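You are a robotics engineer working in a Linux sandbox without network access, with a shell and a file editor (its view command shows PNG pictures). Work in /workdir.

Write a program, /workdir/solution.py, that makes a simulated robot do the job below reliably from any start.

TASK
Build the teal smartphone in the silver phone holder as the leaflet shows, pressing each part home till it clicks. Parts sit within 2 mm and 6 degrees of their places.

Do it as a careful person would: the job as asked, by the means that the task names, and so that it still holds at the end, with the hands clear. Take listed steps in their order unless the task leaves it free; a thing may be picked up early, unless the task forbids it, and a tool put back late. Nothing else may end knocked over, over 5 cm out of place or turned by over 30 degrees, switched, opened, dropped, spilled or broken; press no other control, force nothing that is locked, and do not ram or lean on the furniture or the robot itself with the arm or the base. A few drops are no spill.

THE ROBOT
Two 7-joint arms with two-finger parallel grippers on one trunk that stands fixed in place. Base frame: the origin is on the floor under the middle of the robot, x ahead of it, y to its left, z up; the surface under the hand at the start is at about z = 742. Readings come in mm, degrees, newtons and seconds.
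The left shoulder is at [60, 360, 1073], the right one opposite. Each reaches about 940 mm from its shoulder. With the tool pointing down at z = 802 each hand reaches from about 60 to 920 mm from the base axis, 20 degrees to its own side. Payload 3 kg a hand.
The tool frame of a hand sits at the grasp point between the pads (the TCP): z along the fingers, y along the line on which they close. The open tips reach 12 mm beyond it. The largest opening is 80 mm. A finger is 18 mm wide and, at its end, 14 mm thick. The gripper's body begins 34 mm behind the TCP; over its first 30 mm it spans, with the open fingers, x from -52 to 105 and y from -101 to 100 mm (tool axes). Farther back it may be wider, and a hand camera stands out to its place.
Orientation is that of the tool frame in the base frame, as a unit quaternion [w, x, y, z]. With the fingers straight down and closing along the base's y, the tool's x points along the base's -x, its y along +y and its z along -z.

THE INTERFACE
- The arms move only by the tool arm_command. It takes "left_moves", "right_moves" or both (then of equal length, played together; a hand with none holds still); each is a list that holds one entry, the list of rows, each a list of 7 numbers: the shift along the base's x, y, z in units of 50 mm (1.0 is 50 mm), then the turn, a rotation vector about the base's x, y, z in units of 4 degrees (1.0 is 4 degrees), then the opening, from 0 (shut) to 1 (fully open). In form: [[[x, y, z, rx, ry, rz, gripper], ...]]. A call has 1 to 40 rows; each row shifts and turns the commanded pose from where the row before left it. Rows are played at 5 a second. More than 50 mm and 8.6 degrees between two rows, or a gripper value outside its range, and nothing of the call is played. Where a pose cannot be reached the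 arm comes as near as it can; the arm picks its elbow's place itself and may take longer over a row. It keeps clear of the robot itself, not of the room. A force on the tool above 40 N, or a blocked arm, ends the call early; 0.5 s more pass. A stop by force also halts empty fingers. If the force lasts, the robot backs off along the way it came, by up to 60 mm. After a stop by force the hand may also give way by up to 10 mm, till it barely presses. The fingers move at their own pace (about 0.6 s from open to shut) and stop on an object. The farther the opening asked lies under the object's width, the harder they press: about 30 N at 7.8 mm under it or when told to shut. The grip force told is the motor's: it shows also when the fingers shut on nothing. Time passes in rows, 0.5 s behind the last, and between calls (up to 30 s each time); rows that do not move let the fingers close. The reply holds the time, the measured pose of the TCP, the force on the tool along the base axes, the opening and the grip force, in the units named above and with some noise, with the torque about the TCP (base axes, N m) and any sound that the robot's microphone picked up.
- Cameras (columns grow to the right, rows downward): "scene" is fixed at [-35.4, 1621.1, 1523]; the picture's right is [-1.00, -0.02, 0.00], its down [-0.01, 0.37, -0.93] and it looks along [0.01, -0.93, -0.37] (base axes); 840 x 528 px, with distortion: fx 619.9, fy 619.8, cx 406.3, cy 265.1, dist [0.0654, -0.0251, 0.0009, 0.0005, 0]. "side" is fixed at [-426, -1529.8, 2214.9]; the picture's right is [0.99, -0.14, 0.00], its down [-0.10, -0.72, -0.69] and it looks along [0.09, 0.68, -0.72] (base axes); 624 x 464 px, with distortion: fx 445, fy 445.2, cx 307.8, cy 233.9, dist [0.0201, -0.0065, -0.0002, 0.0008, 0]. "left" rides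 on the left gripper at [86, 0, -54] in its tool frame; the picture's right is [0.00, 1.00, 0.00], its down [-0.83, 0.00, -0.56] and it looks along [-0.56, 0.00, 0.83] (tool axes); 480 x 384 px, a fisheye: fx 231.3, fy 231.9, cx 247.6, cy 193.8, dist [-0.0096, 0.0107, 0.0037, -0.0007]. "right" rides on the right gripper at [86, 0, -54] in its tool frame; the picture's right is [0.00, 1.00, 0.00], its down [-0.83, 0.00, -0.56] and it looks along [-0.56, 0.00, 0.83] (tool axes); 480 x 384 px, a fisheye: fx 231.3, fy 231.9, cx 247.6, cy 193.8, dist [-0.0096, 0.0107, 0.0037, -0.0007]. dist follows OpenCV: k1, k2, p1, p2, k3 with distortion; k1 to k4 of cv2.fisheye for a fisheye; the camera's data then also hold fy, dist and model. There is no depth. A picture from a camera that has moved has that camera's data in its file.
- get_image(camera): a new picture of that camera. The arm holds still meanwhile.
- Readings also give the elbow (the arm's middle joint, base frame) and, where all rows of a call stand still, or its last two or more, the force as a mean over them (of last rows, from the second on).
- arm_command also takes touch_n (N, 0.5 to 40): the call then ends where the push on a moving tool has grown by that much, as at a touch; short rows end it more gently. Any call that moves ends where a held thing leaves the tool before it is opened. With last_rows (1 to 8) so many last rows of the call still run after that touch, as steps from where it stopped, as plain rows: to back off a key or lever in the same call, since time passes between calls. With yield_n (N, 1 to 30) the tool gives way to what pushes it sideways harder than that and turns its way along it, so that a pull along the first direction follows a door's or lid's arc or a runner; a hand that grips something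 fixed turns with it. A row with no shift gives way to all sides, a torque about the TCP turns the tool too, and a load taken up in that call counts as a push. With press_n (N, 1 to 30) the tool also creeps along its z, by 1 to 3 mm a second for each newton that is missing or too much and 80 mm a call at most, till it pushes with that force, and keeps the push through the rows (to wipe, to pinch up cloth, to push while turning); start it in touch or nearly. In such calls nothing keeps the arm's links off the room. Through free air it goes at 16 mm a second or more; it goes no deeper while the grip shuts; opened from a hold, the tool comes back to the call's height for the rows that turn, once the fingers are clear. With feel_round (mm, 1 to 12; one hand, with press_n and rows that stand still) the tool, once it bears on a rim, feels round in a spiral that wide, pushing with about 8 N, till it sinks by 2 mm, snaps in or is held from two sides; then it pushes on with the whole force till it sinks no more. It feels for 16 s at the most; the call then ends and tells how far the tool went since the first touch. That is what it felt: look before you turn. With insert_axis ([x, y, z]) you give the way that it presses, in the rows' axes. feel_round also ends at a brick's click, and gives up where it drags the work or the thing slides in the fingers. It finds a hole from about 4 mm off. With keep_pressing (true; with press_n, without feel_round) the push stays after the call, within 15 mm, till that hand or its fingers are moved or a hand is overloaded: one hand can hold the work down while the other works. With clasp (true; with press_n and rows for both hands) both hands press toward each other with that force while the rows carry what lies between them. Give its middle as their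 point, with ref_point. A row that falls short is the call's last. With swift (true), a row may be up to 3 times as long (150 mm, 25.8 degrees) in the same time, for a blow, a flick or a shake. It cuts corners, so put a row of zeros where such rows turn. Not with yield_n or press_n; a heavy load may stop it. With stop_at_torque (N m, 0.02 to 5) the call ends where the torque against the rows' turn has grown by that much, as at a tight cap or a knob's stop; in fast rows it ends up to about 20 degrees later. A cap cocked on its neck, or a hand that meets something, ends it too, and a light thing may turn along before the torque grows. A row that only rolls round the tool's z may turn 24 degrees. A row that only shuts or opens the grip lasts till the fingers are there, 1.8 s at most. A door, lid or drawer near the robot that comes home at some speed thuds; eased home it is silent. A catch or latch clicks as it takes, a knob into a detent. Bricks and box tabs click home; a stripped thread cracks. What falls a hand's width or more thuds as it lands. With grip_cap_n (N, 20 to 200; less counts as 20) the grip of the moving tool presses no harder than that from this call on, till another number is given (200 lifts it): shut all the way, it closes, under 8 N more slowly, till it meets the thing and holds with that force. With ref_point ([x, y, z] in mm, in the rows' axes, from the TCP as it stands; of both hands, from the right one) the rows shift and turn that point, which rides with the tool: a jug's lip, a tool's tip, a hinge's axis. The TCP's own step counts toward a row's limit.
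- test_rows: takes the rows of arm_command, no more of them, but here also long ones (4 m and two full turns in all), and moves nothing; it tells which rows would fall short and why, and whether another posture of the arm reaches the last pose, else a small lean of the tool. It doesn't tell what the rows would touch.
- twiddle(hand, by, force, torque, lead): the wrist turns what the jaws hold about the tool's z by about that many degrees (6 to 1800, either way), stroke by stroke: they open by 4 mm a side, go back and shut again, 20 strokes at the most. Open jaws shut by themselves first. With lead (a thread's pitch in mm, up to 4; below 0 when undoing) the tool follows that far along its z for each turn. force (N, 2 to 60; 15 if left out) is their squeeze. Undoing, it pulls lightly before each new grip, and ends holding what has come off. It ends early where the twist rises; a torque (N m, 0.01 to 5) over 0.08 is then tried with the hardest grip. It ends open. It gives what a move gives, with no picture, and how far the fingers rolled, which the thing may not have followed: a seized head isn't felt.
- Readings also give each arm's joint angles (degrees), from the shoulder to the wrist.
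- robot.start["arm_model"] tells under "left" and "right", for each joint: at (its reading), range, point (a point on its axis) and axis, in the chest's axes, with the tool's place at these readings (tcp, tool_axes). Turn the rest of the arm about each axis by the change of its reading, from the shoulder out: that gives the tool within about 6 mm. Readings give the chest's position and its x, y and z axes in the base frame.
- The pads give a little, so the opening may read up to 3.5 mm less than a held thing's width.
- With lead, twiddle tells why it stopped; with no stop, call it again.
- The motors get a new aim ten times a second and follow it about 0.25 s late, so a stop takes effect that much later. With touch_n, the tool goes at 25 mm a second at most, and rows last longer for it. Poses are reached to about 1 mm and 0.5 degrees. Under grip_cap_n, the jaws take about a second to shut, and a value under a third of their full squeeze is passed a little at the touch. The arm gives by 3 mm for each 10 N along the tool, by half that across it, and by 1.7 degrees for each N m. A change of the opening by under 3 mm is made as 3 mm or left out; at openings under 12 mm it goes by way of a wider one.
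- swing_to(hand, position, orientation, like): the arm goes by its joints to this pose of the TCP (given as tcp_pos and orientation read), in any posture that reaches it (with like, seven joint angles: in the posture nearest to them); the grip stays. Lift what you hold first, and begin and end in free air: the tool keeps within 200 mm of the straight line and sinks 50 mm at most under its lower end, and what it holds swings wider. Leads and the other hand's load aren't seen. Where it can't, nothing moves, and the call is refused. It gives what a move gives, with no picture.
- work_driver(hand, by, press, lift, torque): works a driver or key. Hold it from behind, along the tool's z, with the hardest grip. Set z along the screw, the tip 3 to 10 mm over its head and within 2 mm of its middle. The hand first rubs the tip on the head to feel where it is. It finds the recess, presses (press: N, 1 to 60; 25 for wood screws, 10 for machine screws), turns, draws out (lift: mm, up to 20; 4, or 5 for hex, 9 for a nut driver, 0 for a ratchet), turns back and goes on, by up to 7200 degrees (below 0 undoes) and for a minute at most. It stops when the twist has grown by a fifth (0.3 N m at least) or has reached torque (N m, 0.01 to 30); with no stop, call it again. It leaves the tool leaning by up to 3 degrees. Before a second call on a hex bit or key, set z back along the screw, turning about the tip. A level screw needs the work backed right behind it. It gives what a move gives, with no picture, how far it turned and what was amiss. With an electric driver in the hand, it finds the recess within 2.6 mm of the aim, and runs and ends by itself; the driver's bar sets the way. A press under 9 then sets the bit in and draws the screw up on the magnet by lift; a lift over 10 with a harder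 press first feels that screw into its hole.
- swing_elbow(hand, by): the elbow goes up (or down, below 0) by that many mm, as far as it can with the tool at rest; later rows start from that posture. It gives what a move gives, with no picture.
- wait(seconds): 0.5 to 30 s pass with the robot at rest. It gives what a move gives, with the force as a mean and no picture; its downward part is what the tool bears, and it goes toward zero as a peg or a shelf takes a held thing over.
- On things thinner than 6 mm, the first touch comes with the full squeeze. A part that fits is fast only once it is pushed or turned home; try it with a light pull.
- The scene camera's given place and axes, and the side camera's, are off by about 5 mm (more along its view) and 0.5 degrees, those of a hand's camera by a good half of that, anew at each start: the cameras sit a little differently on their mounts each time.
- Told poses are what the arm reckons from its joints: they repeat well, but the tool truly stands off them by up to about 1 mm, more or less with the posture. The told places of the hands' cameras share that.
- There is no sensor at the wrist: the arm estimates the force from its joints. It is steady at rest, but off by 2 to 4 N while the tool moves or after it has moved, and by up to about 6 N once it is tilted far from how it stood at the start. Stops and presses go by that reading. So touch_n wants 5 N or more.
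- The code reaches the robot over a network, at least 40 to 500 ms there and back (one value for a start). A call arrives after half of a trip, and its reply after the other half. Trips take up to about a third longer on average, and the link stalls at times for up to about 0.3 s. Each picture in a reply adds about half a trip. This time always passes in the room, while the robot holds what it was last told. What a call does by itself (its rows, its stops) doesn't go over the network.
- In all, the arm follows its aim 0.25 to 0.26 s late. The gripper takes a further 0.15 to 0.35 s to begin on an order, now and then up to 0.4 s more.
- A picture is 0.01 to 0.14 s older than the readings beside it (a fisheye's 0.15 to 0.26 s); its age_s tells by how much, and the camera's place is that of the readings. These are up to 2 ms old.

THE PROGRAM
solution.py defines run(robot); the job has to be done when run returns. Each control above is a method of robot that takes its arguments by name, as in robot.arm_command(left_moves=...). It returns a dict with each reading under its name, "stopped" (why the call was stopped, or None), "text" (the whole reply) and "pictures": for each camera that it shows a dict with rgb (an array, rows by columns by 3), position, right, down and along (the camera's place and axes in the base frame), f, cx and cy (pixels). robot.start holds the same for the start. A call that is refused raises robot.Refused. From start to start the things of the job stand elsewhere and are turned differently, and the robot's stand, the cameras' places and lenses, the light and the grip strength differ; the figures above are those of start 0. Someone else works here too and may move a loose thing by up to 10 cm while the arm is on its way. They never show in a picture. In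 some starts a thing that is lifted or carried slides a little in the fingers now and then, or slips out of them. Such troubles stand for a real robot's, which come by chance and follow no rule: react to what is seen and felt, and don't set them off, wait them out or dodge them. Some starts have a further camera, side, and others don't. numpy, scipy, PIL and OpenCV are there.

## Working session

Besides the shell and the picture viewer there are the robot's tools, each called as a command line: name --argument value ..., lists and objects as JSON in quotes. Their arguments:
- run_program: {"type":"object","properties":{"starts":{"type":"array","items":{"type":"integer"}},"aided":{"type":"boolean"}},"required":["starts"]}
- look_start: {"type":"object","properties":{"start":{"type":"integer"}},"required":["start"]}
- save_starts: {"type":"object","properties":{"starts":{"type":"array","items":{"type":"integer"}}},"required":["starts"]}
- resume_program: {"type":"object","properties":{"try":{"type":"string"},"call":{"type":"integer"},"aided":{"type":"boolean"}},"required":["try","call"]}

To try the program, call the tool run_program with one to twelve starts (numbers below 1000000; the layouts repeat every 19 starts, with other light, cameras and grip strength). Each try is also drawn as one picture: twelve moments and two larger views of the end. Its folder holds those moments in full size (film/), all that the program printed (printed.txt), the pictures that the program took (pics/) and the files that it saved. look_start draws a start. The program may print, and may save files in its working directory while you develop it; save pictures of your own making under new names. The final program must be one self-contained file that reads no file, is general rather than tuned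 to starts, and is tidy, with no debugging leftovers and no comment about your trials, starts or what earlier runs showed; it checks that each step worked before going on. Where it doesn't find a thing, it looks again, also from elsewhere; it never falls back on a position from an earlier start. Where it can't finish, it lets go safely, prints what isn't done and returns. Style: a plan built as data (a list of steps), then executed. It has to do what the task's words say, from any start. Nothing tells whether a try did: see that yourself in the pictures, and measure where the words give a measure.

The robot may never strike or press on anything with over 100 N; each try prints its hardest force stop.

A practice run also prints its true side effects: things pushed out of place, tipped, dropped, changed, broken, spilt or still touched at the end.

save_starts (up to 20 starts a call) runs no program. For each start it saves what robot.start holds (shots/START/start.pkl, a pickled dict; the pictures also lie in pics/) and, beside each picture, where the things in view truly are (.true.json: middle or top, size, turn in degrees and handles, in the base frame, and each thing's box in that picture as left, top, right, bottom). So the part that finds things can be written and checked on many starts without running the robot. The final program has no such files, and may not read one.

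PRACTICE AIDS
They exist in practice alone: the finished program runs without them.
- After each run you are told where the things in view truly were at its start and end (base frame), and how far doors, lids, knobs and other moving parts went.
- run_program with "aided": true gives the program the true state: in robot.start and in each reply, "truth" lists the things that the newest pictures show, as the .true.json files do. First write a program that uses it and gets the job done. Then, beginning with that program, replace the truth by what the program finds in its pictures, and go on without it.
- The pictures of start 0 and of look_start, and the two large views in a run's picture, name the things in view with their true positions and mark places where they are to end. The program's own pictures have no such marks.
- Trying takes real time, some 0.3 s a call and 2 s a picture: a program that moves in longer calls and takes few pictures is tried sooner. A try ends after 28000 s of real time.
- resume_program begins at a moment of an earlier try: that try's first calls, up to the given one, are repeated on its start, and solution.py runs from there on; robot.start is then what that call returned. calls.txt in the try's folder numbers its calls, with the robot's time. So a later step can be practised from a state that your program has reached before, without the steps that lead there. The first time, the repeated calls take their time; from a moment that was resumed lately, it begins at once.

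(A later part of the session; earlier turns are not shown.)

```bash
cd /workdir/dev; sed -n 1,330p src/h_builder.py
```

```text
# ---------------------------------------------------------------- doing the job

ROUNDS_A_STEP = 14
LIGHT_PRESS, FIRM_PRESS = 8.0, 29.0
SOFT_SQUEEZE, LEAST_SQUEEZE = 4.5, 9.0
SLIDE_PIXELS = 2


class Builder:
    """Carries out the plan's steps with whichever hand suits, one hand at a time."""

    def __init__(self, robot):
        self.sounds = Counter()
        self.hands = [Hand(robot, name, self.sounds) for name in ("left", "right")]
        self.bench, self.planner, self.hand = None, None, None

    # Moving

    def use(self, hand):
        if hand is not self.hand:
            self.park()
        self.hand = hand

    def park(self):
        if self.hand:
            cramped = self.hand.cramped()
            self.travel(pose(380, self.hand.side * 580, SURVEY + 80))
            if cramped or self.hand.cramped():
                self.hand.unwind()
        self.hand = None

    def travel(self, target, opening=None):
        hand = self.hand
        hand.move(*self.planner.way(hand, target), opening=opening, stride=20 if hand.load else 40, still=2)
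        hand.raise_elbow()
        if target[2, 3] < HOVER:
            hand.move(target, stride=10, touch_n=SAFE_TOUCH)

    def rise(self):
        self.hand.move(at_height(self.hand.aim, max(HOVER, self.hand.pose[2, 3])), stride=12)

    def look_from(self, station):
        self.travel(self.planner.station(self.hand, station), FULL_OPENING)
        return self.hand.look()

    # Getting to know the bench

    def overview(self):
        """Finds the holder and the leaflet from high up."""
        views = []
        for hand in self.hands:
            lifted, high = (at_height(hand.aim, max(height, hand.aim[2, 3])) for height in (HOVER, OVERVIEW))
            hand.move(lifted, hand.within_reach(high), opening=FULL_OPENING, late=2)
        for stations in (((450, 200), (620, 200)), ((540, 320), (680, 320), (540, 150))):
            for hand in self.hands:
                own = []
                for x, y in stations:
                    hand.move(pose(x, hand.side * y, OVERVIEW), still=2)
                    own.append(hand.look())
                tint = mat_tint(own)
                hand.tint = hand.tint * tint
                for view in own:
                    view.rgb *= tint
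                views += own
            holder = find_holder(views)
            if holder.merit > LEAST_MERIT:
                holder = Thing(HOLDER, holder.pose)
                return Bench(holder, Thing(LEAFLET, find_leaflet(views, holder).pose))
        raise Setback("the holder was not found")

    def calibrate_camera(self):
        """Looks at the holder from all sides to learn how the hand's camera truly sits."""
        hand, (x, y) = self.hand, self.bench.holder.pose[:2, 3]
        stations = ((130, 135), (85, 135), (85, 55), (85, -35), (85, -125), (130, -125))
        views = [self.look_from(hand.posed(x, y, TABLE + height, wrist)) for height, wrist in stations]
        correction, self.bench.holder.pose = calibrate(views, self.bench.holder)
        hand.correction = hand.correction @ correction

    def calibrate_height(self):
        """Learns at which of its readings the fingertips meet the holder's pad, if the hand gets there."""
        pads = [self.bench.holder.pose @ pose(0, y, PAD_TOP, yaw) for y in (0, -35) for yaw in (0, 180)]
        costs = self.planner.hindrance(self.hand, pads, (0,), [], 0)
        if np.isfinite(costs.min()):
            pad = pads[costs.argmin()]
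            self.travel(raised(pad, 8), 0)
            height = self.hand.sink(raised(pad, -6)) - 6
            self.rise()
            self.hand.datum += np.clip(height, -2, 2)

    def survey(self, spots, height):
        """Views of the table from above those spots, each taken by the nearer hand."""
        views = []
        for hand in sorted(self.hands, key=lambda one: one is not self.hand):
            for spot in spots:
                if hand is min(self.hands, key=lambda one: one.stretch(pose(*spot))):
                    self.use(hand)
                    views.append(self.look_from(pose(*spot, height)).without([self.bench.leaflet], 4))
        return views

    def survey_all(self, shift=(0, 0)):
        rows = [[(x, y) for x in (-130, 20, 160)[::(-1) ** row]] for row, y in enumerate(range(-360, 361, 180))]
        return self.survey(self.bench.holder.pose[:2, 3] + shift + np.concatenate(rows), SURVEY)

    def prepare(self):
        self.bench = self.overview()
        self.planner = Planner(self.bench)
        for self.hand in self.hands:
            self.park()
        for hand in self.hands:
            self.use(hand)
            self.calibrate_camera()
            self.calibrate_height()
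        chart = self.bench.chart(self.survey_all(), TABLE + 9, 2.5)
        self.bench.mat = chart.mat()
        for part in LARGE_PARTS:
            self.bench.seek(chart, part)
        self.bench.gather(chart.views)

    # Finding a part

    def examine(self, thing, step=None):
        """Looks at a loose thing from close by, with the hand that can best bring it to the step's seat,
        or else with the nearer one. Tells whether it is there."""
        def effort(hand):
            grip = self.planner.seating_grip(hand, thing, step) if step else None
            return cost_of(grip) - 1.5 * (hand is self.hand), hand.stretch(thing.pose)

        self.use(min(self.hands, key=effort))
        return self.bench.measure([self.look_from(station) for station in self.planner.close_stations(self.hand, thing)], thing)

    def search_round(self, part, frame):
        """Looks for a part in the neighbourhood of a frame, on the mat and on other things."""
        views = self.survey(frame[:2, 3] + [(-10, -60), (100, -60), (100, 60), (-10, 60)], CLOSE_SURVEY)
        if part.small:
            self.bench.gather(views)
        if self.bench.lacks(part):
            chart = Chart(views, pose(*frame[:2, 3], TABLE + 20), 260, 260, 1.0) if part.small else self.bench.chart(views, TABLE + 9, 2.5)
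            self.bench.seek(chart, part)

    def search_all(self, part, shift):
        """Looks for a part on the whole mat, where it may have been taken for another, and on the phone."""
        views = self.survey_all(shift)
        if part.small:
            self.bench.loose = [thing for thing in self.bench.loose if not thing.part.small or thing.pose[2, 3] > TABLE]
            self.bench.gather(views)
        if part.small and self.bench.lacks(part):
            self.search_round(part, pose(*shift / 2) @ self.bench.holder.pose)
        if self.bench.lacks(part):
            self.bench.seek(self.bench.chart(views, *((TABLE + 3, 1.5) if part.small else (TABLE + 9, 2.5))), part)

    def locate(self, step):
        """The step's part as it lies now, measured from close by."""
        shifts = [np.array([-45, -70]), np.array([45, 70])]
        for attempt in range(14):
            thing = self.bench.likeliest(step.part)
            if thing is None and not shifts:
                break
            if thing is None:
                self.bench.upset = step.part
                self.search_all(step.part, shifts.pop())
            elif self.examine(thing, step if thing.part is step.part else None):
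                if thing.part.name == step.part.name:
                    return thing
            elif attempt < 3 and self.bench.lacks(step.part):
                self.search_round(step.part, thing.pose)
        raise DeadEnd(f"the {step.part.name} was not found")

    # Handling a part

    def reach_down(self, thing, grip):
        """Brings the open fingers round a thing. Where they have to go nearly down to the table, they feel for it.
        Flat fingertips would jar on it as they close, so they rise just clear of it again."""
        hand, target = self.hand, thing.pose @ grip.hold
        above = raised(target, thing.part.handle.top - grip.hold[2, 3] + 2.5)
        self.travel(raised(above, 3), grip.opening)
        hand.settle(above)
        tips = apply(target, finger_points(grip.opening))[:, 2].min() - TABLE
        if tips < 1 and thing.pose[2, 3] == TABLE:
            height = hand.sink(raised(target, -tips - 4)) - 4
            hand.ease_off()
            if tilt_of(target) < 1:
                hand.lift_off()
        else:
            height = hand.sink(target)
        if height > 1.2:
            raise Setback("a finger landed on something")

    def grasp(self, thing, grip):
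        """Takes a thing. The fingers meet it softly, since a hard first touch flicks low parts away."""
        hand = self.hand
        thing.fumbles.append(grip.hold)
        self.reach_down(thing, grip)
        for more in np.arange(0, grip.play + 3, 3.2):
            hand.set_fingers(max(grip.width - SOFT_SQUEEZE - more, 0))
            if hand.squeeze > LEAST_SQUEEZE:
                break
        if not thing.part.small:
            hand.set_fingers(0)
        if not hand.holds_something() or not -3.5 - grip.play < hand.width - grip.width < 0.8:
            hand.set_fingers(grip.opening)
            raise Setback("the fingers did not close on it squarely")
        hand.load, hand.grip, thing.fumbles = thing, grip, []

    def release(self, target):
        """Lowers the load till the hand is at the target or meets something, eases off and lets go."""
        hand = self.hand
        try:
            if hand.sink(target) > 0.2:
                hand.ease_off()
        finally:
            hand.load.pose = hand.pose @ inverse(hand.grip.hold)
            hand.load = None
            hand.set_fingers(max(hand.grip.width + RELEASE, NARROWEST))
        self.rise()

    def put_down(self):
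        hand, thing = self.hand, self.hand.load
        spot = self.planner.free_spot(self.hands, hand)
        self.travel(raised(spot, 8))
        self.release(raised(spot, -4))
        thing.pose = at_height(levelled(thing.pose), TABLE)

    def set_aside(self, thing):
        grip = self.planner.any_grip(self.hand, thing)
        if grip is None:
            thing.fumbles.clear()
            raise Setback(f"there is no way to grip the {thing.part.name}")
        self.grasp(thing, grip)
        self.rise()
        self.put_down()

    def roll_over(self, thing, grip):
        """Rolls an overturned thing onto its next face. The hand cannot turn it all the way, so it lets go
        just above the mat while it moves on, and the thing trips over its lower edge."""
        hand = self.hand
        self.grasp(thing, grip)
        self.rise()
        start, end = self.planner.rolling_sweep(hand)
        self.travel(raised(start, 12))
        hand.settle(start, 1.0)
        hand.load = None
        self.bench.loose.remove(thing)
        hand.move(end, opening=grip.width + 12, stride=46, late=1)
        self.rise()
        self.search_round(thing.part, hand.pose)

    def lay(self, step):
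        """Carries the load to its seat, unless it slides in the fingers on the way, and lets go of it there."""
        def held():
            return Thing(step.part, hand.pose @ inverse(hand.grip.hold))

        def target():
            return raised(self.bench.seat(step), PROUD * step.snaps) @ hand.grip.landing @ hand.grip.hold @ pose(y=-aside)

        hand = self.hand
        before, taken = hand.look(), held()
        seen = fit([before], [taken], (1.5, 1.5, FIXED, FIXED, FIXED, FIXED), self.bench.backdrop(hand.load), (1.0, 0.0)).pose
        aside = 0.7 * np.clip((seen - taken.pose)[:3, 3] @ hand.pose[:3, 1], -1.2, 1.2)
        self.rise()
        beside = [at_height(target(), HOVER) @ pose(y=side * 60 * (not step.part.small)) for side in (-1, 1)]
        self.travel(self.planner.station(hand, min(beside, key=hand.stretch)))
        after = hand.look()
        if slide(before, after, Thing(step.part, seen)) > SLIDE_PIXELS:
            raise Setback("it slid in the fingers")
        self.bench.sight_phone([after], held())
        self.travel(raised(target(), 9))
        hand.settle(raised(target(), 5), 0.15)
        self.release(target())

    def snaps(self):
        return self.sounds["snap"] - self.sounds["pop"]

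    def press(self, step, thing):
        """Presses the part down on its seat. Tells whether it went home."""
        hand, before = self.hand, self.snaps()
        target, opening = self.planner.press_pose(hand, step, thing)
        self.travel(raised(target, 7), opening)
        hand.settle(raised(target, 3.5), 0.5)
        height = hand.sink(raised(target, -3), FIRM_PRESS if step.snaps else LIGHT_PRESS, lambda: self.snaps() > before) - 3
        self.rise()
        return self.snaps() > before if step.snaps else height < 1

    def free_hand(self):
        """After a setback: puts down what the hand still holds, or looks for what it has lost."""
        hand, load = self.hand, self.hand and self.hand.load
        if load:
            hand.move(still=8, resync=0)
            hand.load = load if hand.holds_something() else None
        if hand and hand.pose[2, 3] < HOVER - 2:
            self.rise()
        if load and hand.load:
            self.put_down()
        elif load:
            self.bench.loose.remove(load)
            self.search_round(load.part, hand.pose)
        if self.hand and self.hand.cramped():
            self.park()

    def advance(self, step, may_press):
        """Does the next thing that the step needs. Tells whether the part is home, or None if it was only moved."""
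        bench, thing = self.bench, self.locate(step)
        upright = thing.part is step.part
        if upright and may_press and bench.offset(step, thing) < IN_PLACE:
            return self.press(step, thing)
        obstacles = bench.lying_on(thing, None) + bench.lying_on(bench.holder, thing)
        if obstacles:
            if self.examine(obstacles[0]):
                self.set_aside(obstacles[0])
            return None
        lies_flat = tilt_of(thing.pose) < 4 and bench.on_mat(thing)
        if upright and lies_flat and (grip := self.planner.seating_grip(self.hand, thing, step)):
            self.grasp(thing, grip)
            self.lay(step)
        elif not upright and lies_flat and (grip := self.planner.rolling_grip(self.hand, thing)):
            bench.upset = step.part
            self.roll_over(thing, grip)
        else:
            self.set_aside(thing)
        return None

    def do(self, step):
        before, home = self.snaps(), None
        for _ in range(ROUNDS_A_STEP):
            try:
                self.free_hand()
                home = self.advance(step, may_press=home is None)
                if home is False:
                    self.bench.upset = step.part
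```

```bash
cd /workdir/dev; sed -n 331,800p src/h_builder.py
```

```text
            except Setback as setback:
                print(f"{step.part.name}: {setback}; trying again")
                self.bench.upset = step.part
            if home or self.snaps() > before:
                self.bench.build(step)
                return
        raise DeadEnd(f"the {step.part.name} did not go home")

    def finish(self):
        with contextlib.suppress(Setback):
            self.free_hand()
        if self.hand and self.hand.load:
            self.release(at_height(self.hand.pose, TABLE))
        self.park()


def insist(action, tries=3):
    for _ in range(tries):
        try:
            return action()
        except Setback as setback:
            print(f"{setback}; trying again")
    raise DeadEnd(f"could not {action.__name__}")


def run(robot):
    builder, steps = Builder(robot), build_plan()
    try:
        try:
            insist(builder.prepare)
            while steps:
                builder.do(steps[0])
                steps.pop(0)
        finally:
            insist(builder.finish)
    except (DeadEnd, robot.Refused) as trouble:
        print(f"Giving up: {trouble}")
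    print("Not fitted: " + ", ".join(step.part.name for step in steps) if steps else "The phone is built.")
```

```bash
cd /workdir/dev; sed -n 100,128p src/g_bench.py; cat src/e_search.py
```

```text
                thing = identify(near, frame, self.kinds())
                if thing.merits[thing.part].merit > LEAST_MERIT:
                    self.loose.append(thing)

    def sight_phone(self, views, loose):
        """Refits the holder with the phone in it, and then the phone, which has a little play there."""
        views = [view.without([loose], 2) for view in views]
        group = [self.holder, *self.built]
        self.holder, *self.built = carried(group, fit(views, group, (2, 2, FIXED, FIXED, FIXED, 1), softens=(1.5, 0.0)).pose)
        if self.built:
            found = fit(views, self.built, (0.4, 0.4, FIXED, FIXED, FIXED, 0.3), [self.holder], (0.0,), raised(self.holder.pose, PAD_TOP))
            self.built = carried(self.built, found.pose)

    def measure(self, views, thing):
        """Settles what a loose thing is and how it lies, from two close views. Tells whether it is there at all."""
        if self.holder.gaps(thing.pose[None, :3, 3] * (1, 1, 0))[0] < 0:
            self.sight_phone(views, thing)
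        others = self.backdrop(thing)
        if thing.merits:
            found = identify([view.without([self.leaflet, *others], 3) for view in views], thing.pose, self.kinds())
            thing.part, thing.pose, thing.merits = found.part, found.pose, {}
        part, looks = thing.part, self.looks(thing.part)
        tilt = FIXED if part.small or tilt_of(thing.pose) < 1 else 4
        starts = [thing if look is part else turned(views, look, thing.pose, others, surroundings(part, thing.pose)) for look in looks]
        starts += [Thing(start.part, start.pose @ pose(yaw=90)) for start in starts if part.small and start.part.symmetry == 2]
        fits = [Thing(start.part, fit(views, [start], (4, 4, 1.5, tilt, tilt, 8), others).pose) for start in starts]
        focus = np.concatenate([surroundings(one.part, one.pose) for one in fits])
        merits = [judged(views, [one], others, focus).merit for one in fits]
        merit, best = max(merits), fits[np.argmax(merits)]


# ---------------------------------------------------------------- searching pictures

TABLE = 742.0
LEAFLET_LEAN = 58.0
MOUNT_PLAY = np.array([3, 3, 3, 0.3, 0.3, 0.3])
FIXED = 0.01
SPECK_STRENGTH = 0.045
LEAST_MERIT, LEAST_GAIN = 0.55, 0.15

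Sighting = namedtuple("Sighting", "merit pose")


def merit_of(sighting):
    return sighting.merit


class Chart:
    """Views put together as seen from straight above, on the plane of a level frame. Rows run along its y."""

    def __init__(self, views, frame, width, length, pixel):
        xs, ys = (np.arange(-size / 2, size / 2, pixel) for size in (width, length))
        self.views, self.frame, self.pixel = views, frame, pixel
        self.spots = apply(frame, grid(xs, ys, [0])).reshape(len(xs), len(ys), 3).transpose(1, 0, 2)
        self.maps, self.weights = [], []
        for view in views:
            self.maps.append(np.ascontiguousarray(view.project(self.spots), np.float32))
            clear = cv2.remap(view.clear.astype(np.float32), self.maps[-1], None, cv2.INTER_LINEAR) > 0.99
            self.weights.append(clear * (150 ** 2 / ((self.spots - view.camera[:3, 3]) ** 2).sum(axis=2)) ** 6)
        self.seen = sum(self.weights) > 0
        self.tones = self.merged(view.rgb for view in views)

    def merged(self, pictures):
        """The chart's tones from one picture for each view. The nearest camera counts most."""
        total = sum(cv2.remap(smoothed(rgb, 0.3 * (self.pixel - 1)), pixels, None, cv2.INTER_LINEAR) * weight[..., None]
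                    for rgb, pixels, weight in zip(pictures, self.maps, self.weights))
        return tones_of(total / np.maximum(sum(self.weights), 1e-30)[..., None]) * self.seen[..., None]

    def pattern(self, part, yaw):
        """The tones that a part would have on the chart, and where it would cover it."""
        fine, size = 3, 2 * int(part.shape.radius / self.pixel) + 11
        canvas, faces = paint([Thing(part, pose(yaw=yaw))], (), np.full(2, size * fine),
                              lambda points: (points @ self.frame[:3, :2] / self.pixel + size / 2) * fine - 0.5, np.array([0, 0, 1e6]))
        rgb = cv2.resize(usual_colours(faces)[canvas], (size, size), interpolation=cv2.INTER_AREA)
        mask = (canvas[1::fine, 1::fine] > 0).astype(np.float32)
        return tones_of(smoothed(rgb, 0.8)) * mask[..., None], mask

    def peaks(self, values, least):
        """Rows and columns of the values' local peaks, the highest first."""
        spacing = 2 * int(10 / self.pixel) + 1
        found = np.argwhere((values == cv2.dilate(values, np.ones((spacing, spacing)))) & (values > least) & self.seen)
        return sorted(map(tuple, found), key=lambda peak: -values[peak])

    def sightings(self, part, known):
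        """The poses in which the part explains the chart better than the known things alone, the best first."""
        unexplained = ((self.tones - self.merged(view.imagined(known) for view in self.views)) ** 2).sum(axis=2)
        power, yaws, scores = (self.tones ** 2).sum(axis=2), np.arange(0, 360 / part.symmetry, 6), []
        for yaw in yaws:
            pattern, mask = self.pattern(part, yaw)
            before = cv2.filter2D(unexplained, -1, mask)
            after = (cv2.filter2D(power, -1, mask) + (pattern ** 2).sum()
                     - 2 * sum(cv2.filter2D(self.tones[..., c], -1, pattern[..., c]) for c in range(3)))
            around = cv2.filter2D(unexplained, -1, cv2.dilate(mask, np.ones((7, 7))) - mask)
            scores.append((before - after) / (before + after + around))
        best, which = np.max(scores, axis=0), np.argmax(scores, axis=0)
        return [Sighting(best[peak], pose(*self.spots[peak], yaws[which[peak]])) for peak in self.peaks(best, 0.05)]

    def specks(self):
        """Spots where something small stands out from all that surrounds it."""
        coded = np.clip(self.tones * (30, 90, 90) + 128, 0, 255).astype(np.uint8)
        contrast = (coded.astype(np.float32) - cv2.medianBlur(coded, 2 * int(22 / self.pixel) + 1)) / 60
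        strength = smoothed(np.minimum(np.linalg.norm(contrast, axis=2), 0.5) * self.seen, 3 / self.pixel)
        radius = round(14 / self.pixel)
        ring = cv2.circle(np.zeros((2 * radius + 1,) * 2, np.uint8), (radius, radius), radius, 1)
        return [self.spots[peak] for peak in self.peaks(strength - cv2.dilate(strength, ring), SPECK_STRENGTH)]

    def mat(self):
        """The outline of the largest stretch in the mat's colour."""
        tones = smoothed(self.tones, 1.5)
        bare = self.seen & (np.abs(tones[..., 1:]) < 0.15).all(axis=2) & (tones[..., 0] > -0.9)
        bare = cv2.morphologyEx(bare.astype(np.uint8), cv2.MORPH_OPEN, np.ones((5, 5)))
        labels = cv2.connectedComponents(bare)[1]
        return cv2.convexHull(self.spots[labels == np.bincount(labels[labels > 0]).argmax(), :2].astype(np.float32))


def best_views(views, thing, count=2):
    """The nearest views that show most of a thing."""
    points = thing.points()[::4]
    ranked = sorted(((view.share_seen(points) ** 2 / np.linalg.norm(view.camera[:3, 3] - thing.pose[:3, 3]), index)
                     for index, view in enumerate(views)), reverse=True)
    return [views[index] for worth, index in ranked[:count] if worth > 0.5 * ranked[0][0]]


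def resting(part, frame, supports):
    """The pose in which the part comes to lie when it is lowered from a level frame onto the things and the table."""
    local = part.shape.underside
    tops = np.max([np.full(len(local), TABLE), *(thing.tops(apply(frame, local)) for thing in supports)], axis=0)
    slopes = (-0.7, 0.7)
    z, along_x, along_y = linprog([1, 0, 0], -np.c_[np.ones(len(local)), local[:, :2]], -tops, bounds=[(TABLE, None), slopes, slopes]).x
    return pose(*frame[:2, 3], z, yaw_of(frame)) @ rigid(turn(np.degrees(np.arctan([along_y, -along_x, 0]))))


def buried(part, frame, known):
    """Whether a small part at that pose would be inside one of the known things."""
    return part.small and any(thing.tops(frame[None, :3, 3])[0] > frame[2, 3] + 1.8 for thing in known)


def surroundings(part, frame):
    """Points that span a little more than the part at that pose."""
    return apply(frame, part.shape.points * (1.2, 1.2, 1))


def judged(views, things, known, focus, soften=0.0):
    """The first thing's pose, with how well the things explain all pixels in the focus."""
    matches = [match for view in views if (match := compare(view, things, known, soften, focus))]
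    return Sighting(float(np.mean([match.score + match.likeness for match in matches] or [0])), things[0].pose)


def lying_pose(views, part, sighted, known):
    """Fits a part sighted at some level: on the table and on the things there, and turned either way round.
    The merit is nil where the known things alone explain the pictures as well."""
    views = best_views(views, Thing(part, sighted))
    if not views:
        return Sighting(0.0, sighted)

    def at_level(z):
        spot = views[0].on_plane(views[0].project(sighted[:3, 3]), np.eye(4), z + 0.7 * part.shape.height)
        return pose(*spot[:2], z, yaw_of(sighted))

    def fitted(start):
        z, tilt = FIXED if start[2, 3] < TABLE + 0.5 else 2, FIXED if part.small or tilt_of(start) < 1 else 4
        found = fit(views, [Thing(part, start)], (8, 8, z, tilt, tilt, 8), known, (1.5, 0.0) if part.small else (4.0, 2.0, 0.0))
        return Sighting(-np.inf, start) if buried(part, found.pose, known) else judged(views, [Thing(part, found.pose)], known, focus)

    level = resting(part, sighted, known)[2, 3]
    starts = [at_level(TABLE)] + [resting(part, at_level(level), known)] * bool(level > TABLE + 1)
    focus = np.concatenate([surroundings(part, start) for start in starts])
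    best = max(map(fitted, starts), key=merit_of)
    width, length = bounds(part.shape.points[:, :2])[2:]
    turns = [] if part.symmetry > 1 else [90, 180, 270] if 0.7 < width / length < 1.4 else [180]
    best = max([best, *(fitted(best.pose @ pose(yaw=yaw)) for yaw in turns)], key=merit_of)
    return best if best.merit > judged(views, known, (), focus).merit + LEAST_GAIN else best._replace(merit=0.0)


def turned(views, part, frame, backdrop, focus):
    """The part at a spot, roughly turned the way that suits the views best."""
    things = [Thing(part, pose(*frame[:3, 3], yaw)) for yaw in np.arange(0, 360 / part.symmetry, 30)]
    return max(things, key=lambda thing: judged(views, [thing], backdrop, focus, 1.0).merit)


def identify(views, frame, kinds):
    """The small thing near a level frame, with the merit and pose of each kind of part that it might be."""
    merits = {}
    for _ in range(2):
        focus = apply(frame, np.r_[np.c_[disc(28), np.zeros(20)], np.c_[disc(28), np.full(20, 7)]])
        for part in kinds:
            found = fit(views, [turned(views, part, frame, (), focus)], (4, 4, FIXED, FIXED, FIXED, 20), softens=(1.5, 0.0))
            seen = np.mean([view.share_seen(apply(found.pose, part.shape.points)) for view in views])
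            merits[part] = Sighting(seen * judged(views, [Thing(part, found.pose)], (), focus).merit, found.pose)
        ranked = sorted(merits, key=lambda part: -merits[part].merit)
        best = merits[ranked[0]].pose
        kinds, frame = ranked if apart(best, frame) > 2 else ranked[:4], best
    return Thing(kinds[0], frame, merits)


def mat_tint(views):
    """The gains that give the mat, which covers most of the table in front of the robot, its usual colour."""
    chart = Chart(views, pose(560, -50, TABLE), 300, 600, 3)
    ground = np.array(COLOURS["ground"])
    return ground / ((ground + 20) * np.exp(np.median(chart.tones[chart.seen], axis=0) @ inverse(OPPONENTS)) - 20)


def find_holder(views):
    sightings = Chart(views, pose(600, -50, TABLE + 9), 560, 760, 3).sightings(HOLDER, [])[:3]
    fits = [fit(views, [Thing(HOLDER, at_height(sighting.pose, TABLE))], (10, 10, FIXED, FIXED, FIXED, 8)) for sighting in sightings]
    return max([Sighting(0.0, None), *(Sighting(found.score + found.likeness, found.pose) for found in fits)], key=merit_of)


def find_leaflet(views, holder):
    """The leaflet's foot is a long edge from mat to white beyond the top of the holder."""
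    edges = []
    for yaw in np.arange(-24, 25, 2):
        chart = Chart(views, holder.pose @ pose(yaw=yaw) @ pose(y=190), 1000, 220, 2.5)
        white = chart.tones @ np.float32([0.5, 0, -0.7])
        step = np.clip(white[4:] - white[:-4], -0.1, 0.3) * chart.seen[4:] * chart.seen[:-4]
        step *= np.exp(-(chart.tones[:-4] ** 2 @ np.float32([1, 10, 10])))
        strength = cv2.blur(step, (int(420 / chart.pixel), 1), borderType=cv2.BORDER_CONSTANT)
        row, column = np.unravel_index(strength.argmax(), strength.shape)
        edges.append((strength.max(), *chart.spots[row + 2, column], yaw_of(chart.frame) + 90))
    strength, *foot = max(edges)
    return Sighting(strength, pose(*foot) @ rigid(turn([0, -LEAFLET_LEAN, 0])))


def calibrate(views, holder):
    """The correction of a camera's mount with which all its views agree on the holder, and the holder's pose."""
    correction, place = np.eye(4), holder.pose
    for softens in ((4.0, 2.0, 1.0), (1.0, 0.0)):
        sights = []
        for view in views:
            found = fit([view], [Thing(HOLDER, place)], (8, 8, 3, 0.6, 0.6, 3), softens=softens)
            values, vectors = np.linalg.eigh(found.normal)
            root = np.sqrt(np.maximum(values, 0))[:, None] * vectors.T
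            sights.append((view.camera, inverse(view.camera) @ found.pose, root))

        def errors(x):
            misses = [root @ twist_between(camera @ nudged(np.eye(4), x[:6]) @ seen, pose(x[6], x[7], TABLE, x[8]))
                      for camera, seen, root in sights]
            return np.concatenate([*misses, twist_between(np.eye(4), correction @ nudged(np.eye(4), x[:6])) / MOUNT_PLAY])

        best = least_squares(errors, np.r_[np.zeros(6), place[:2, 3], yaw_of(place)], loss="soft_l1", f_scale=2).x
        change, place = nudged(np.eye(4), best[:6]), pose(best[6], best[7], TABLE, best[8])
        correction = correction @ change
        for view in views:
            view.camera = view.camera @ change
    return correction, place
```

```bash
cd /workdir/dev; cat src/d_fit.py; cat tail_log.py; cat mk.sh
```

```text
# ---------------------------------------------------------------- fitting things to pictures

LENS_FIELD = 1.0
COLOUR_STIFFNESS = 0.3
NOISE_FACTOR = 20
FAINT_EDGE = 0.05
OPPONENTS = np.array([[0.58, 0.58, 0.58], [1.8, -1.8, 0], [1.0, 1.0, -2.0]], np.float32).T

Match = namedtuple("Match", "normal pull score likeness")
Fit = namedtuple("Fit", "pose score likeness normal")


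def finger_corners(opening):
    """The corners of each finger's tip and of its flaring root, in the hand's axes."""
    for side in (-1, 1):
        edges = side * (opening / 2 + np.array([0, 14, 7, 28]))
        yield grid((-9.5, 9.5), edges[:2], (0, 19))
        yield np.r_[grid((-10, 10), edges[1:3], (15,)), grid((-11, 11), edges[2:], (33, 50))]


class View:
    """A hand camera's picture, with the poses of hand and camera and the pixels that show the room."""

    def __init__(self, picture, hand, opening, correction, tint):
        self.rgb = (picture["rgb"] * tint).astype(np.float32)
        self.focal = np.array([picture["f"], picture["fy"]])
        self.centre = np.array([picture["cx"], picture["cy"]])
        self.bend = np.r_[np.asarray(picture["dist"])[::-1], 1.0]
        axes = Rotation.from_matrix(np.transpose([picture["right"], picture["down"], picture["along"]]))
        self.hand, self.camera = hand, rigid(axes.as_matrix(), picture["position"]) @ correction
        pixels = np.indices(self.rgb.shape[:2])[::-1].transpose(1, 2, 0)
        rays = self.rays(pixels) @ hand[:3, :3]
        in_field = np.linalg.norm((pixels - self.centre) / self.focal, axis=2) < LENS_FIELD
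        self.clear = in_field & (rays[..., 0] < -2.05 * rays[..., 2])
        for corners in finger_corners(opening):
            self.clear &= ~self.outline(apply(hand, corners), 3)

    def project(self, points):
        local = (points - self.camera[:3, 3]) @ self.camera[:3, :3]
        off_axis = np.maximum(np.hypot(local[..., 0], local[..., 1]), 1e-9)
        angle = np.arctan2(off_axis, local[..., 2])
        scale = angle * np.polyval(self.bend, np.minimum(angle, 1.5) ** 2) / off_axis
        return local[..., :2] * scale[..., None] * self.focal + self.centre

    def rays(self, pixels):
        flat = (pixels - self.centre) / self.focal
        angle = bent = np.maximum(np.hypot(flat[..., 0], flat[..., 1]), 1e-9)
        for _ in range(3):
            angle = bent / np.polyval(self.bend, angle ** 2)
        local = np.concatenate([flat * (np.sin(angle) / bent)[..., None], np.cos(angle)[..., None]], axis=-1)
        return local @ self.camera[:3, :3].T

    def on_plane(self, pixels, frame, z):
        """Where the pixels' rays meet the plane at height z of a frame."""
        rays, eye = self.rays(pixels), self.camera[:3, 3]
        reach = (z - (eye - frame[:3, 3]) @ frame[:3, 2]) / np.minimum(rays @ frame[:3, 2], -1e-3)
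        return eye + rays * reach[..., None]

    def outline(self, points, margin):
        """Mask of the points' convex hull in the picture."""
        mask = np.zeros(self.rgb.shape[:2], np.uint8)
        hull = cv2.convexHull(np.round(self.project(points)).astype(np.int32))
        cv2.fillPoly(mask, [hull], 1)
        cv2.polylines(mask, [hull], True, 1, 2 * margin)
        return mask > 0

    def painted(self, things):
        return paint(things, (), np.array(self.clear.shape[::-1]), self.project, self.camera[:3, 3])

    def imagined(self, things):
        """The picture that those things alone would give."""
        canvas, faces = self.painted(things)
        return smoothed(usual_colours(faces)[canvas], 0.8)

    def without(self, things, margin):
        """The same view with the pixels that show those things ruled out."""
        view = copy.copy(self)
        view.clear = self.clear & (cv2.dilate(self.painted(things)[0], np.ones((2 * margin + 1,) * 2)) == 0)
        return view

    def share_seen(self, points):
        pixels = np.clip(self.project(points).astype(int), -1, self.clear.shape[::-1]) + 1
        return float(np.pad(self.clear, 1)[pixels[:, 1], pixels[:, 0]].mean())


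def paint(things, backdrop, size, project, eye):
    """A picture of face numbers, and each number's face: its colour, its facing and whether it is of the things."""
    strokes, faces = [], {("ground", None, False): 0}
    for thing in [*backdrop, *things]:
        shape, frame = thing.part.shape, thing.pose
        corners = project(apply(frame, shape.points[::3]))
        if (corners.max(axis=0) < -size / 2).any() or (corners.min(axis=0) > 1.5 * size).any():
            continue
        base = frame[2, 3] + (shape.points[:, :2] @ frame[2, :2]).max()
        quarters, own = round((yaw_of(frame) - yaw_of(things[0].pose)) / 90), thing in things
        for height, order, colour, facing, rings in shape.strokes(
                lambda points: project(apply(frame, points)), apply(inverse(frame), eye), size):
            face = colour, None if facing is None else (facing + quarters) % 4, own
            strokes.append((base + height, order, faces.setdefault(face, len(faces)), rings))
    canvas = np.zeros(size[::-1], np.uint8)
    for _, _, number, rings in sorted(strokes, key=lambda stroke: stroke[:2]):
        cv2.fillPoly(canvas, rings, number, cv2.LINE_8, 4)
    return canvas, list(faces)


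def usual_colours(faces):
    return np.array([np.multiply(COLOURS[colour], 1.0 if facing is None else SIDE_SHADE)
                     for colour, facing, _ in faces], np.float32)


def coverage(view, things, backdrop, around, margin):
    """The window round some points, the faces that show in it, and each face's share of each pixel."""
    pixels = view.project(around)
    low = np.maximum(np.floor(pixels.min(axis=0)).astype(int) - margin, 0)
    high = np.minimum(np.ceil(pixels.max(axis=0)).astype(int) + margin, view.clear.shape[::-1])
    width, height = high - low
    if min(width, height) < 2 * margin:
        return None
    fine = 3 if width * height > 10000 else 5
    canvas, faces = paint(things, backdrop, (high - low) * fine,
                          lambda points: (view.project(points) - low + 0.5) * fine - 0.5, view.camera[:3, 3])
    shown = np.bincount(canvas.ravel(), minlength=len(faces)) > 0
    cells = np.add.outer(np.arange(height * fine) // fine * width, np.arange(width * fine) // fine)
    counts = np.bincount((cells * shown.sum() + (np.cumsum(shown) - 1)[canvas]).ravel(), minlength=width * height * shown.sum())
    shares = counts.reshape(height, width, -1).astype(np.float32) / fine ** 2
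    return np.s_[low[1]:high[1], low[0]:high[0]], list(itertools.compress(faces, shown)), shares


def smoothed(stack, sigma):
    return cv2.GaussianBlur(stack, (2 * int(2.5 * sigma + 0.5) + 1,) * 2, sigma).reshape(stack.shape) if sigma else stack


def compare(view, things, backdrop=(), soften=0.0, focus=None):
    """How things agree with a picture, and which twist about the first of them would improve that.

    The pixels near their edges count, or all within the hull of the focus points. The score is the share
    of the picture's detail that is explained when each face may take any colour, so that the light matters
    little; the likeness is that share when each face has its usual colour.
    """
    reach = int(4 + 2 * soften)
    points = np.concatenate([thing.points() for thing in things])
    drawn = coverage(view, things, backdrop, points if focus is None else focus, reach + 2)
    if drawn is None:
        return None
    window, faces, shares = drawn
    own = np.array([face[2] for face in faces])
    body = shares[..., own].sum(axis=2, keepdims=True)
    if focus is None:
        tones = shares @ (own * np.arange(1, len(faces) + 1)).astype(np.float32)
        flat = cv2.morphologyEx(tones, cv2.MORPH_GRADIENT, np.ones((2, 2))) < 0.2
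        used = view.clear[window] & (cv2.distanceTransform(flat.astype(np.uint8), cv2.DIST_L2, 3) < reach)
    else:
        used = view.clear[window] & view.outline(focus, 1)[window]
    if used.sum() < 40 or not own.any():
        return None
    blur = float(np.hypot(0.8, soften))
    basis = smoothed(np.dstack([shares, smoothed(body, 3.0) * (1 - body)]), blur)
    weight, box = used.astype(np.float32)[..., None], (2 * reach + 1,) * 2
    spread = cv2.blur(weight, box)[used][:, None]

    def detail(stack):
        return stack[used] - cv2.blur(stack * weight, box).reshape(stack.shape)[used] / spread

    picture, pattern = detail(smoothed(view.rgb[window], soften)), detail(basis)
    usual = np.r_[usual_colours(faces), [np.multiply(COLOURS["ground"], -0.3)]].astype(np.float32)
    expected, seen = pattern @ usual @ OPPONENTS, picture @ OPPONENTS
    gain = float(np.clip((expected * seen).sum() / ((expected ** 2).sum() + 1), 0.45, 1.8))
    likeness = 1 - float(((seen - gain * expected) ** 2).sum() / ((seen ** 2).sum() + 1))
    trust, ridge = np.ones((len(picture), 1), np.float32), COLOUR_STIFFNESS * np.eye(len(usual))
    for _ in range(2):
        weighted = pattern * trust
        gram = inverse(weighted.T @ pattern + ridge)
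        colours = (gram @ (weighted.T @ picture + COLOUR_STIFFNESS * gain * usual)).astype(np.float32)
        error = picture - pattern @ colours
        misfit = (error ** 2).mean(axis=1, keepdims=True)
        trust = 1 / (1 + misfit / (9 * np.median(misfit) + 4))
    score = 1 - float((error ** 2).sum() / ((picture ** 2).sum() + 1))

    model, frame = basis @ colours, things[0].pose
    moves = np.minimum(8 * smoothed(body, blur), 1)
    slopes = detail(moves * np.dstack([np.gradient(model, axis=1), np.gradient(model, axis=0)]))
    rows, columns = np.nonzero(used)
    depth = 0.7 * apply(inverse(frame), points)[:, 2].max()
    spots = view.on_plane(np.c_[columns + window[1].start, rows + window[0].start], frame, depth)
    here = view.project(spots)
    shifts = np.stack([view.project(spots + 0.1 * axis) - here for axis in np.eye(3)], axis=2) * 10
    turns = np.cross((spots - frame[:3, 3])[:, None], shifts) * np.radians(1)
    flow = np.concatenate([shifts, turns], axis=2).astype(np.float32)
    change = -(slopes[:, :3, None] * flow[:, None, 0] + slopes[:, 3:, None] * flow[:, None, 1])
    absorbed = ((pattern * trust).T @ change.reshape(len(change), -1)).reshape(-1, 3, 6)
    trusted = (change * trust[..., None]).reshape(-1, 6)
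    normal = trusted.T @ change.reshape(-1, 6) - sum(absorbed[:, c].T @ gram @ absorbed[:, c] for c in range(3))
    noise = NOISE_FACTOR * (float((trust * misfit).mean()) + 1) * (1 + soften) ** 2
    return Match(normal / noise, trusted.T @ error.ravel() / noise, score, likeness)


def tones_of(rgb):
    """How colours differ from that of the bare mat, in lightness and two hues."""
    return np.log((rgb + 20) / np.add(COLOURS["ground"], 20)).astype(np.float32) @ OPPONENTS


def edges_of(rgb):
    slopes = np.dstack(np.gradient(tones_of(smoothed(rgb, 1.0)), axis=(0, 1)))
    return slopes / np.hypot(np.linalg.norm(slopes, axis=2, keepdims=True), FAINT_EDGE)


def slide(before, after, thing):
    """By how many rows of pixels a held thing has moved between two views of the same hand.
    The light on it changes on the way, so its colours and its edges both have to show the move."""
    rows, columns = np.nonzero(before.outline(thing.points(), 0) & before.clear)
    shifts = np.arange(-12, 13)
    moved = np.clip(rows + shifts[:, None], 0, len(after.rgb) - 1), columns
    change = np.log((after.rgb[moved] + 20) / (before.rgb[rows, columns] + 20))
    colour_misfit = np.abs((change - np.median(change, axis=(1, 2), keepdims=True)) @ OPPONENTS).mean(axis=(1, 2))
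    old, new = edges_of(before.rgb)[rows, columns], edges_of(after.rgb)[moved]
    edge_match = ((old * new).sum(axis=2) ** 2).sum(axis=1) / np.linalg.norm((new ** 2).sum(axis=2), axis=1)
    return np.abs(shifts[[colour_misfit.argmin(), edge_match.argmax()]]).min()


def carried(things, frame):
    """The things moved together, so that the first comes to the frame."""
    motion = frame @ inverse(things[0].pose)
    return [Thing(thing.part, motion @ thing.pose) for thing in things]


def fit(views, things, slack, backdrop=(), softens=(2.0, 1.0, 0.0), expected=None):
    """Refines the pose of things that move together, in all views at once.

    The slack tells how far each of the six freedoms may be from the expected pose, in that pose's axes.
    """
    frame = things[0].pose
    expected = frame if expected is None else expected
    axes = np.kron(np.eye(2), expected[:3, :3])
    prior = axes @ np.diag(1 / np.square(slack)) @ axes.T
    for soften in softens:
        for _ in range(8):
            matches = [match for view in views if (match := compare(view, carried(things, frame), backdrop, soften))]
            if not matches:
                return Fit(things[0].pose, 0.0, 0.0, np.zeros((6, 6)))
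            normal = sum(match.normal for match in matches)
            step = np.linalg.solve(normal + prior, sum(match.pull for match in matches) + prior @ twist_between(frame, expected))
            size = np.linalg.norm(step[:3]) + np.radians(np.linalg.norm(step[3:])) * things[0].part.shape.radius
            frame = nudged(frame, step * min(1.0, (1.5 + 1.5 * soften) / max(size, 1e-9)))
            if size < 0.07 + 0.15 * soften:
                break
    return Fit(frame, float(np.mean([m.score for m in matches])), float(np.mean([m.likeness for m in matches])), normal)


import pickle,time,traceback; np.set_printoptions(suppress=True,linewidth=220)
EXTRA=True; LOG=[]; EV=[]; STATE={}; T0=time.time()
def sh(T): return np.r_[T[:3,3],yaw_of(T),tilt_of(T)].round(1).tolist()
def ev(*a): EV.append('%d '%len(LOG)+' '.join(str(x) for x in a))
def wrap(cls,name,after,before=None):
    f=getattr(cls,name)
    def g(self,*a,**k):
        b=before(self,*a,**k) if before else None
        try: r=f(self,*a,**k)
        except Setback as e:
            h=STATE['b'].hand; t=STATE.pop('trace',None)
            if getattr(e,'seen',0)==0: ev('  !',name,str(e)[:110],h and (sh(h.pose),h.width,STATE.get('lastw'),h.joints[2]),t and ' '.join('%.1f/%.0f'%(z,F[2]) for z,F,_,_ in t[-5:]) or ''); e.seen=1
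            elif name in('grasp','lay','press','put_down'): ev('  ! in',name)
            raise
        after(self,r,b,*a,**k); return r
    setattr(cls,name,g)
def snap_bench():
    b=STATE['b'].bench
    return b and dict(holder=b.holder.pose,leaflet=b.leaflet.pose,mat=b.mat,built=[(t.part.name,t.pose) for t in b.built],loose=[(t.part.name,t.pose,{p.name:tuple(m) for p,m in t.merits.items()}) for t in b.loose])
def _look(self):
    reply=self.robot.get_image(camera=self.name); self.listen(reply); c=dict(reply['pictures'][self.name])
    c['rgb']=cv2.imencode('.png',c['rgb'])[1]
    c.update(hand=self.name,H=self.pose,w=self.width,truth=reply.get('truth'),X=self.correction,tint=self.tint,bench=snap_bench(),step=STATE.get('step'),
             tag=traceback.extract_stack(limit=5)[-2].name+'/'+'/'.join(f.name for f in traceback.extract_stack(limit=5)[:-2]),load=self.load and (self.load.part.name,self.grip.hold,self.grip.landing),datum=self.datum,joints=self.joints)
    LOG.append(c); return View(reply['pictures'][self.name],self.pose,self.width,self.correction,self.tint)
Hand.look=_look
_read=Hand.read
def _rd(self,reply):
    _read(self,reply); STATE['clock']=reply.get('clock'); STATE['n']=STATE.get('n',0)+1
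    if 'trace' in STATE: STATE['trace'].append((self.pose[2,3],self.force.copy(),reply.get('heard'),self.pose[:2,3]))
    elif reply.get('heard'): ev('  heard',reply['heard'])
Hand.read=_rd
def _sb(self,target,*a,**k): STATE['trace']=[]; return self.force.copy()
def _sa(self,r,f0,target,*a,**k):
    t=STATE.pop('trace'); ev('   sink',' '.join('%.1f/%.0f%s'%(z-target[2,3],F[2]-f0[2],h or '') for z,F,h,_ in t[-9:]),'xy',(self.pose-target)[:2,3].round(1),'F',(self.force-f0)[:2].round(0))
wrap(Hand,'sink',_sa,_sb)
_judged=judged
def judged(*a,**k):
    r=_judged(*a,**k); STATE['j']=(STATE.get('j',[])+[round(r.merit,2)])[-3:]; return r
def _ma(self,r,b,views,thing):
    st=STATE['stepobj']; rel=inverse(self.seat(st))@thing.pose
    tr=[t for t in (LOG[-1]['truth'] or []) if t['name'].endswith(thing.part.name)]
    tr=min(tr,key=lambda t:np.hypot(*(t['centre'][:2]-thing.pose[:2,3]))) if tr else None
    ev('  measure',STATE['b'].hand.name,b,'>',thing.part.name,r,STATE.get('jm'),sh(thing.pose) if apart(rel,np.eye(4))>8 else ('SEAT',sh(rel),'off %.2f'%self.offset(st,thing)),tr and (tr['centre'][:2],tr['foot_top_z'][0],tr['yaw'],tr['tilt']) or '')
wrap(Bench,'measure',_ma,lambda s,v,t:t.part.name[:6])
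def _gb(s,*a,**k): STATE['jm']=STATE.get('j'); return len(s.loose)
wrap(Bench,'gather',lambda s,r,n,*a,**k: len(s.loose)>n and ev('  gather',[(t.part.name[:6],*t.pose[:2,3].round().tolist(),round(float(t.merits[t.part].merit),2)) for t in s.loose[n:]]),_gb)
wrap(Bench,'seek',lambda s,r,n,c,p: ev('  seek',p.name,len(s.loose)>n and sh(s.loose[-1].pose),[(t['centre'][:2],t['foot_top_z'][0],t['yaw'],t['tilt']) for t in LOG[-1]['truth'] or [] if t['name'].endswith(p.name)]),lambda s,*a:len(s.loose))
wrap(Bench,'sight_phone',lambda s,r,b,*a: ev('   phone',twist_between(b,s.holder.pose)[[0,1,5]].round(2),s.built and twist_between(s.holder.pose,s.built[0].pose)[[0,1,5]].round(2)),lambda s,*a:s.holder.pose)
wrap(Builder,'grasp',lambda s,r,b,t,g: ev('  held w',s.hand.width,s.hand.squeeze),lambda s,t,g: ev('  pick',t.part.name,'cost %.1f'%g.cost,'hold',sh(g.hold),'seatyaw',g.landing is not None and round(yaw_of(g.landing@g.hold)),round(g.width,1),round(g.opening,1)))
wrap(Hand,'unwind',lambda s,r,b: ev('  unwind',s.name,b,s.joints),lambda s:s.joints)
wrap(Hand,'holds_something',lambda s,r,b: (not r or STATE.pop('dbg',0)) and ev('  empty',s.width,s.squeeze))
_slide=slide
def slide(*a):
    r=_slide(*a)
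    if r: ev('  slide',r)
    return r
wrap(Builder,'lay',lambda *a:None); wrap(Builder,'press',lambda *a:None); wrap(Hand,'settle',lambda *a:None); wrap(Hand,'set_fingers',lambda *a,**k:None)
wrap(Builder,'put_down',lambda s,r,b: ev('  put down',sh(s.hand.pose)))
wrap(Builder,'calibrate_height',lambda s,r,b: ev('datum',s.hand.name,round(s.hand.datum,2)))
wrap(Builder,'calibrate_camera',lambda s,r,b: ev('cal',s.hand.name,twist_between(np.eye(4),s.hand.correction).round(2),sh(s.bench.holder.pose),sh(s.bench.leaflet.pose)))
wrap(Planner,'press_pose',lambda s,r,b,h,st,t: ev('  press',sh(inverse(s.bench.seat(st))@r[0]),r[1]))
wrap(Hand,'move',lambda *a,**k:None)
_sf=Hand.set_fingers
def sf(s,o,*a,**k):
    w=s.width; _sf(s,o,*a,**k)
    if 0<w<o-1: STATE['lastw']=w
Hand.set_fingers=sf
def _db(s,st): STATE['step']=st.part.name; STATE['stepobj']=st; ev('==',st.part.name,'t',STATE['clock'],'real %.0f'%(time.time()-T0),'n',STATE['n']); STATE['k']=len(LOG)
wrap(Builder,'do',lambda s,r,b,st: SUM.append('%s:%d'%(st.part.name[:4],len(LOG)-STATE['k'])),_db); SUM=[]
_init=Builder.__init__
def _in(self,robot): STATE['b']=self; _init(self,robot)
Builder.__init__=_in
_run=run
def run(robot):
    try: _run(robot)
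    finally:
        print(' '.join(SUM),dict(STATE['b'].sounds),'t',STATE['clock'],'real %.0f cpu %.0f'%(time.time()-T0,time.process_time()))
        open('events.txt','w').write('\n'.join(EV)+'\n'); pickle.dump(LOG,open('log.pkl','wb'))
wrap(Planner,'rolling_sweep',lambda s,r,b,h: ev('  sweep',sh(r[0]),sh(r[1]),h.joints))
cd /workdir/dev; cat src/*.py ${1:-tail_log.py} > ../solution.py; cd ..; python -c "import solution"
```

```bash
cd /workdir; ls; ls runs 2>/dev/null | tail -14; for d in $(ls -d */040_start169 */040_start165 2>/dev/null); do echo $d; awk '/== earpiece/,/== radio/' $d/events.txt | cut -c1-220; done
```

```text
dev
pics
runs
shots
solution.py
start0
v
039_start25
039_start36
040_start152
040_start153
040_start155
040_start156
040_start157
040_start159
040_start162
040_start165
040_start169
040_start173
040_start192
040_start211
runs/040_start165
49 == earpiece t 464.2 real 828 n 214
51   measure left earpie > earpiece True [1.8, -0.48, 0.0] [491.3, -239.3, 742.0, 49.3, 0.0] ([492.0, -241.0], 742.0, 50.0, 0)
51   pick earpiece cost 1.2 hold [0.0, 0.0, 2.1, 180.0, 0.0] seatyaw 0 7.4 15.4
51    sink 4.8/0 4.2/1 3.0/1 1.7/1 0.8/0 -0.2/0 xy [-0.3 -0.4] F [-1.  0.]
51   held w 6.2 38.3
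53    phone [0.11 0.2  0.02] [ 0.64 -0.23  0.02]
53    sink 3.7/0 2.9/1 0.6/-0 0.7/-0 -0.4/-1 xy [0. 0.] F [-0.  0.]
55    phone [ 0.06  0.41 -0.03] [ 0.66 -0.14  0.08]
55   measure left earpie > earpiece True [1.81, 0.21, 0.38] ('SEAT', [-0.3, 0.0, 1.4, -179.9, 0.1], 'off 0.29') ([593.0, 21.0], 760.0, 90.0, 0)
55   press [0.0, -19.2, 6.0, 0.0, 0.0] 24.5
55    sink 4.2/1 3.5/3 3.3/6 3.0/10 3.3/14 3.1/18 3.0/21 2.9/25 2.8/30 xy [ 0.1 -0.6] F [-5.  2.]
57    phone [-0.33 -0.17  0.03] [ 0.61 -0.09  0.09]
57   measure left earpie > earpiece True [0.37, 0.47, 0.37] ('SEAT', [-0.0, -0.2, 1.5, -178.1, 0.1], 'off 0.21') ([593.0, 20.0], 760.0, 92.0, 0)
57   pick earpiece cost 1.0 hold [0.0, 0.0, 2.9, 180.0, 0.0] seatyaw 0 7.4 15.4
57    sink 5.0/-0 3.5/0 2.8/0 1.7/-1 0.2/-0 xy [0.3 0.2] F [ 1. -1.]
57   held w 6.2 38.3
59    phone [ 0.09 -0.23 -0.01] [ 0.46 -0.09  0.16]
59    sink 3.8/-0 2.8/0 1.4/-1 0.6/1 0.5/2 0.5/3 0.5/3 0.4/5 0.2/8 xy [-0.1 -0.1] F [ 0. -0.]
61    phone [ 0.09  0.2  -0.29] [ 0.43 -0.1   0.07]
61   measure left earpie > earpiece True [0.42, 0.51, 0.44] ('SEAT', [-0.2, -0.5, 1.6, 180.0, 0.2], 'off 0.55') ([592.0, 20.0], 760.0, 90.0, 0)
61   press [0.0, -19.3, 6.0, -0.0, 0.0] 24.5
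61    sink 5.3/0 4.3/0 3.8/3 3.5/4 3.1/8 3.1/12 2.5/15snap xy [ 0.8 -0.6] F [-3.  1.]
61 == radio shield t 627.2 real 990 n 310
runs/040_start169
53 == earpiece t 538.0 real 908 n 258
55   measure left earpie > earpiece True [1.87, -0.56, 0.0] [456.9, -122.5, 742.0, -5.8, 0.0] ([458.0, -123.0], 742.0, 175.0, 0)
55   pick earpiece cost 1.7 hold [0.0, 0.0, 2.1, -90.0, 0.0] seatyaw 90 15.0 23.0
55    sink 5.7/0 4.7/1 3.7/2 1.6/1 0.8/1 -0.7/1 xy [0.1 0.2] F [-0.  1.]
55   held w 14.1 14.4
57    phone [ 0.19 -0.42  0.1 ] [ 0.2   0.12 -0.11]
57    sink 3.8/-0 2.4/-0 1.9/0 0.5/1 0.1/0 xy [ 0.2 -0.3] F [ 3. -1.]
59    phone [0.07 0.35 0.02] [ 0.16  0.14 -0.04]
59   measure left earpie > earpiece True [1.77, -0.37, 0.17] ('SEAT', [-0.3, 0.2, 1.5, 178.8, 0.3], 'off 0.37') ([693.0, -79.0], 760.0, -91.0, 0)
59   press [-0.0, -19.2, 6.0, -0.0, 0.0] 24.5
59    sink 3.3/6 3.1/9 2.9/12 2.9/15 2.8/18 2.7/21 2.6/25 2.6/27 2.6/29 xy [ 0.3 -0.9] F [-1. -2.]
61    phone [-0.07  0.14 -0.12] [ 0.12  0.16 -0.03]
61   measure left earpie > earpiece True [0.15, 0.45, 0.24] ('SEAT', [-0.1, -0.2, 1.4, -177.5, 0.3], 'off 0.29') ([692.0, -79.0], 760.0, -88.0, 0)
61   pick earpiece cost 2.6 hold [0.0, 0.0, 2.9, 180.0, 0.0] seatyaw 0 7.4 15.4
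61    sink 5.0/-1 3.6/-1 1.8/0 0.6/0 -0.4/1 xy [ 0.8 -0.4] F [-1.  1.]
61   held w 6.4 23.7
63    phone [0.01 0.12 0.07] [0.02 0.16 0.  ]
63    sink 4.0/0 3.4/0 1.4/1 0.2/0 0.6/0 0.1/1 xy [0.1 0.1] F [ 0. -0.]
65    phone [ 0.08 -0.26 -0.07] [ 0.02  0.17 -0.01]
65   measure left earpie > earpiece True [0.16, 0.4, 0.27] ('SEAT', [-0.3, -0.2, 1.5, 179.2, 0.4], 'off 0.39') ([692.0, -79.0], 760.0, -90.0, 0)
65   press [0.0, -19.3, 6.0, -0.0, 0.0] 24.5
65    sink 3.1/9 3.0/11 2.9/14 2.7/17 2.6/19 2.6/22 2.6/25 2.6/28 2.4/30snap xy [ 0.8 -0.3] F [2. 0.]
65 == radio shield t 712.8 real 1061 n 365
```

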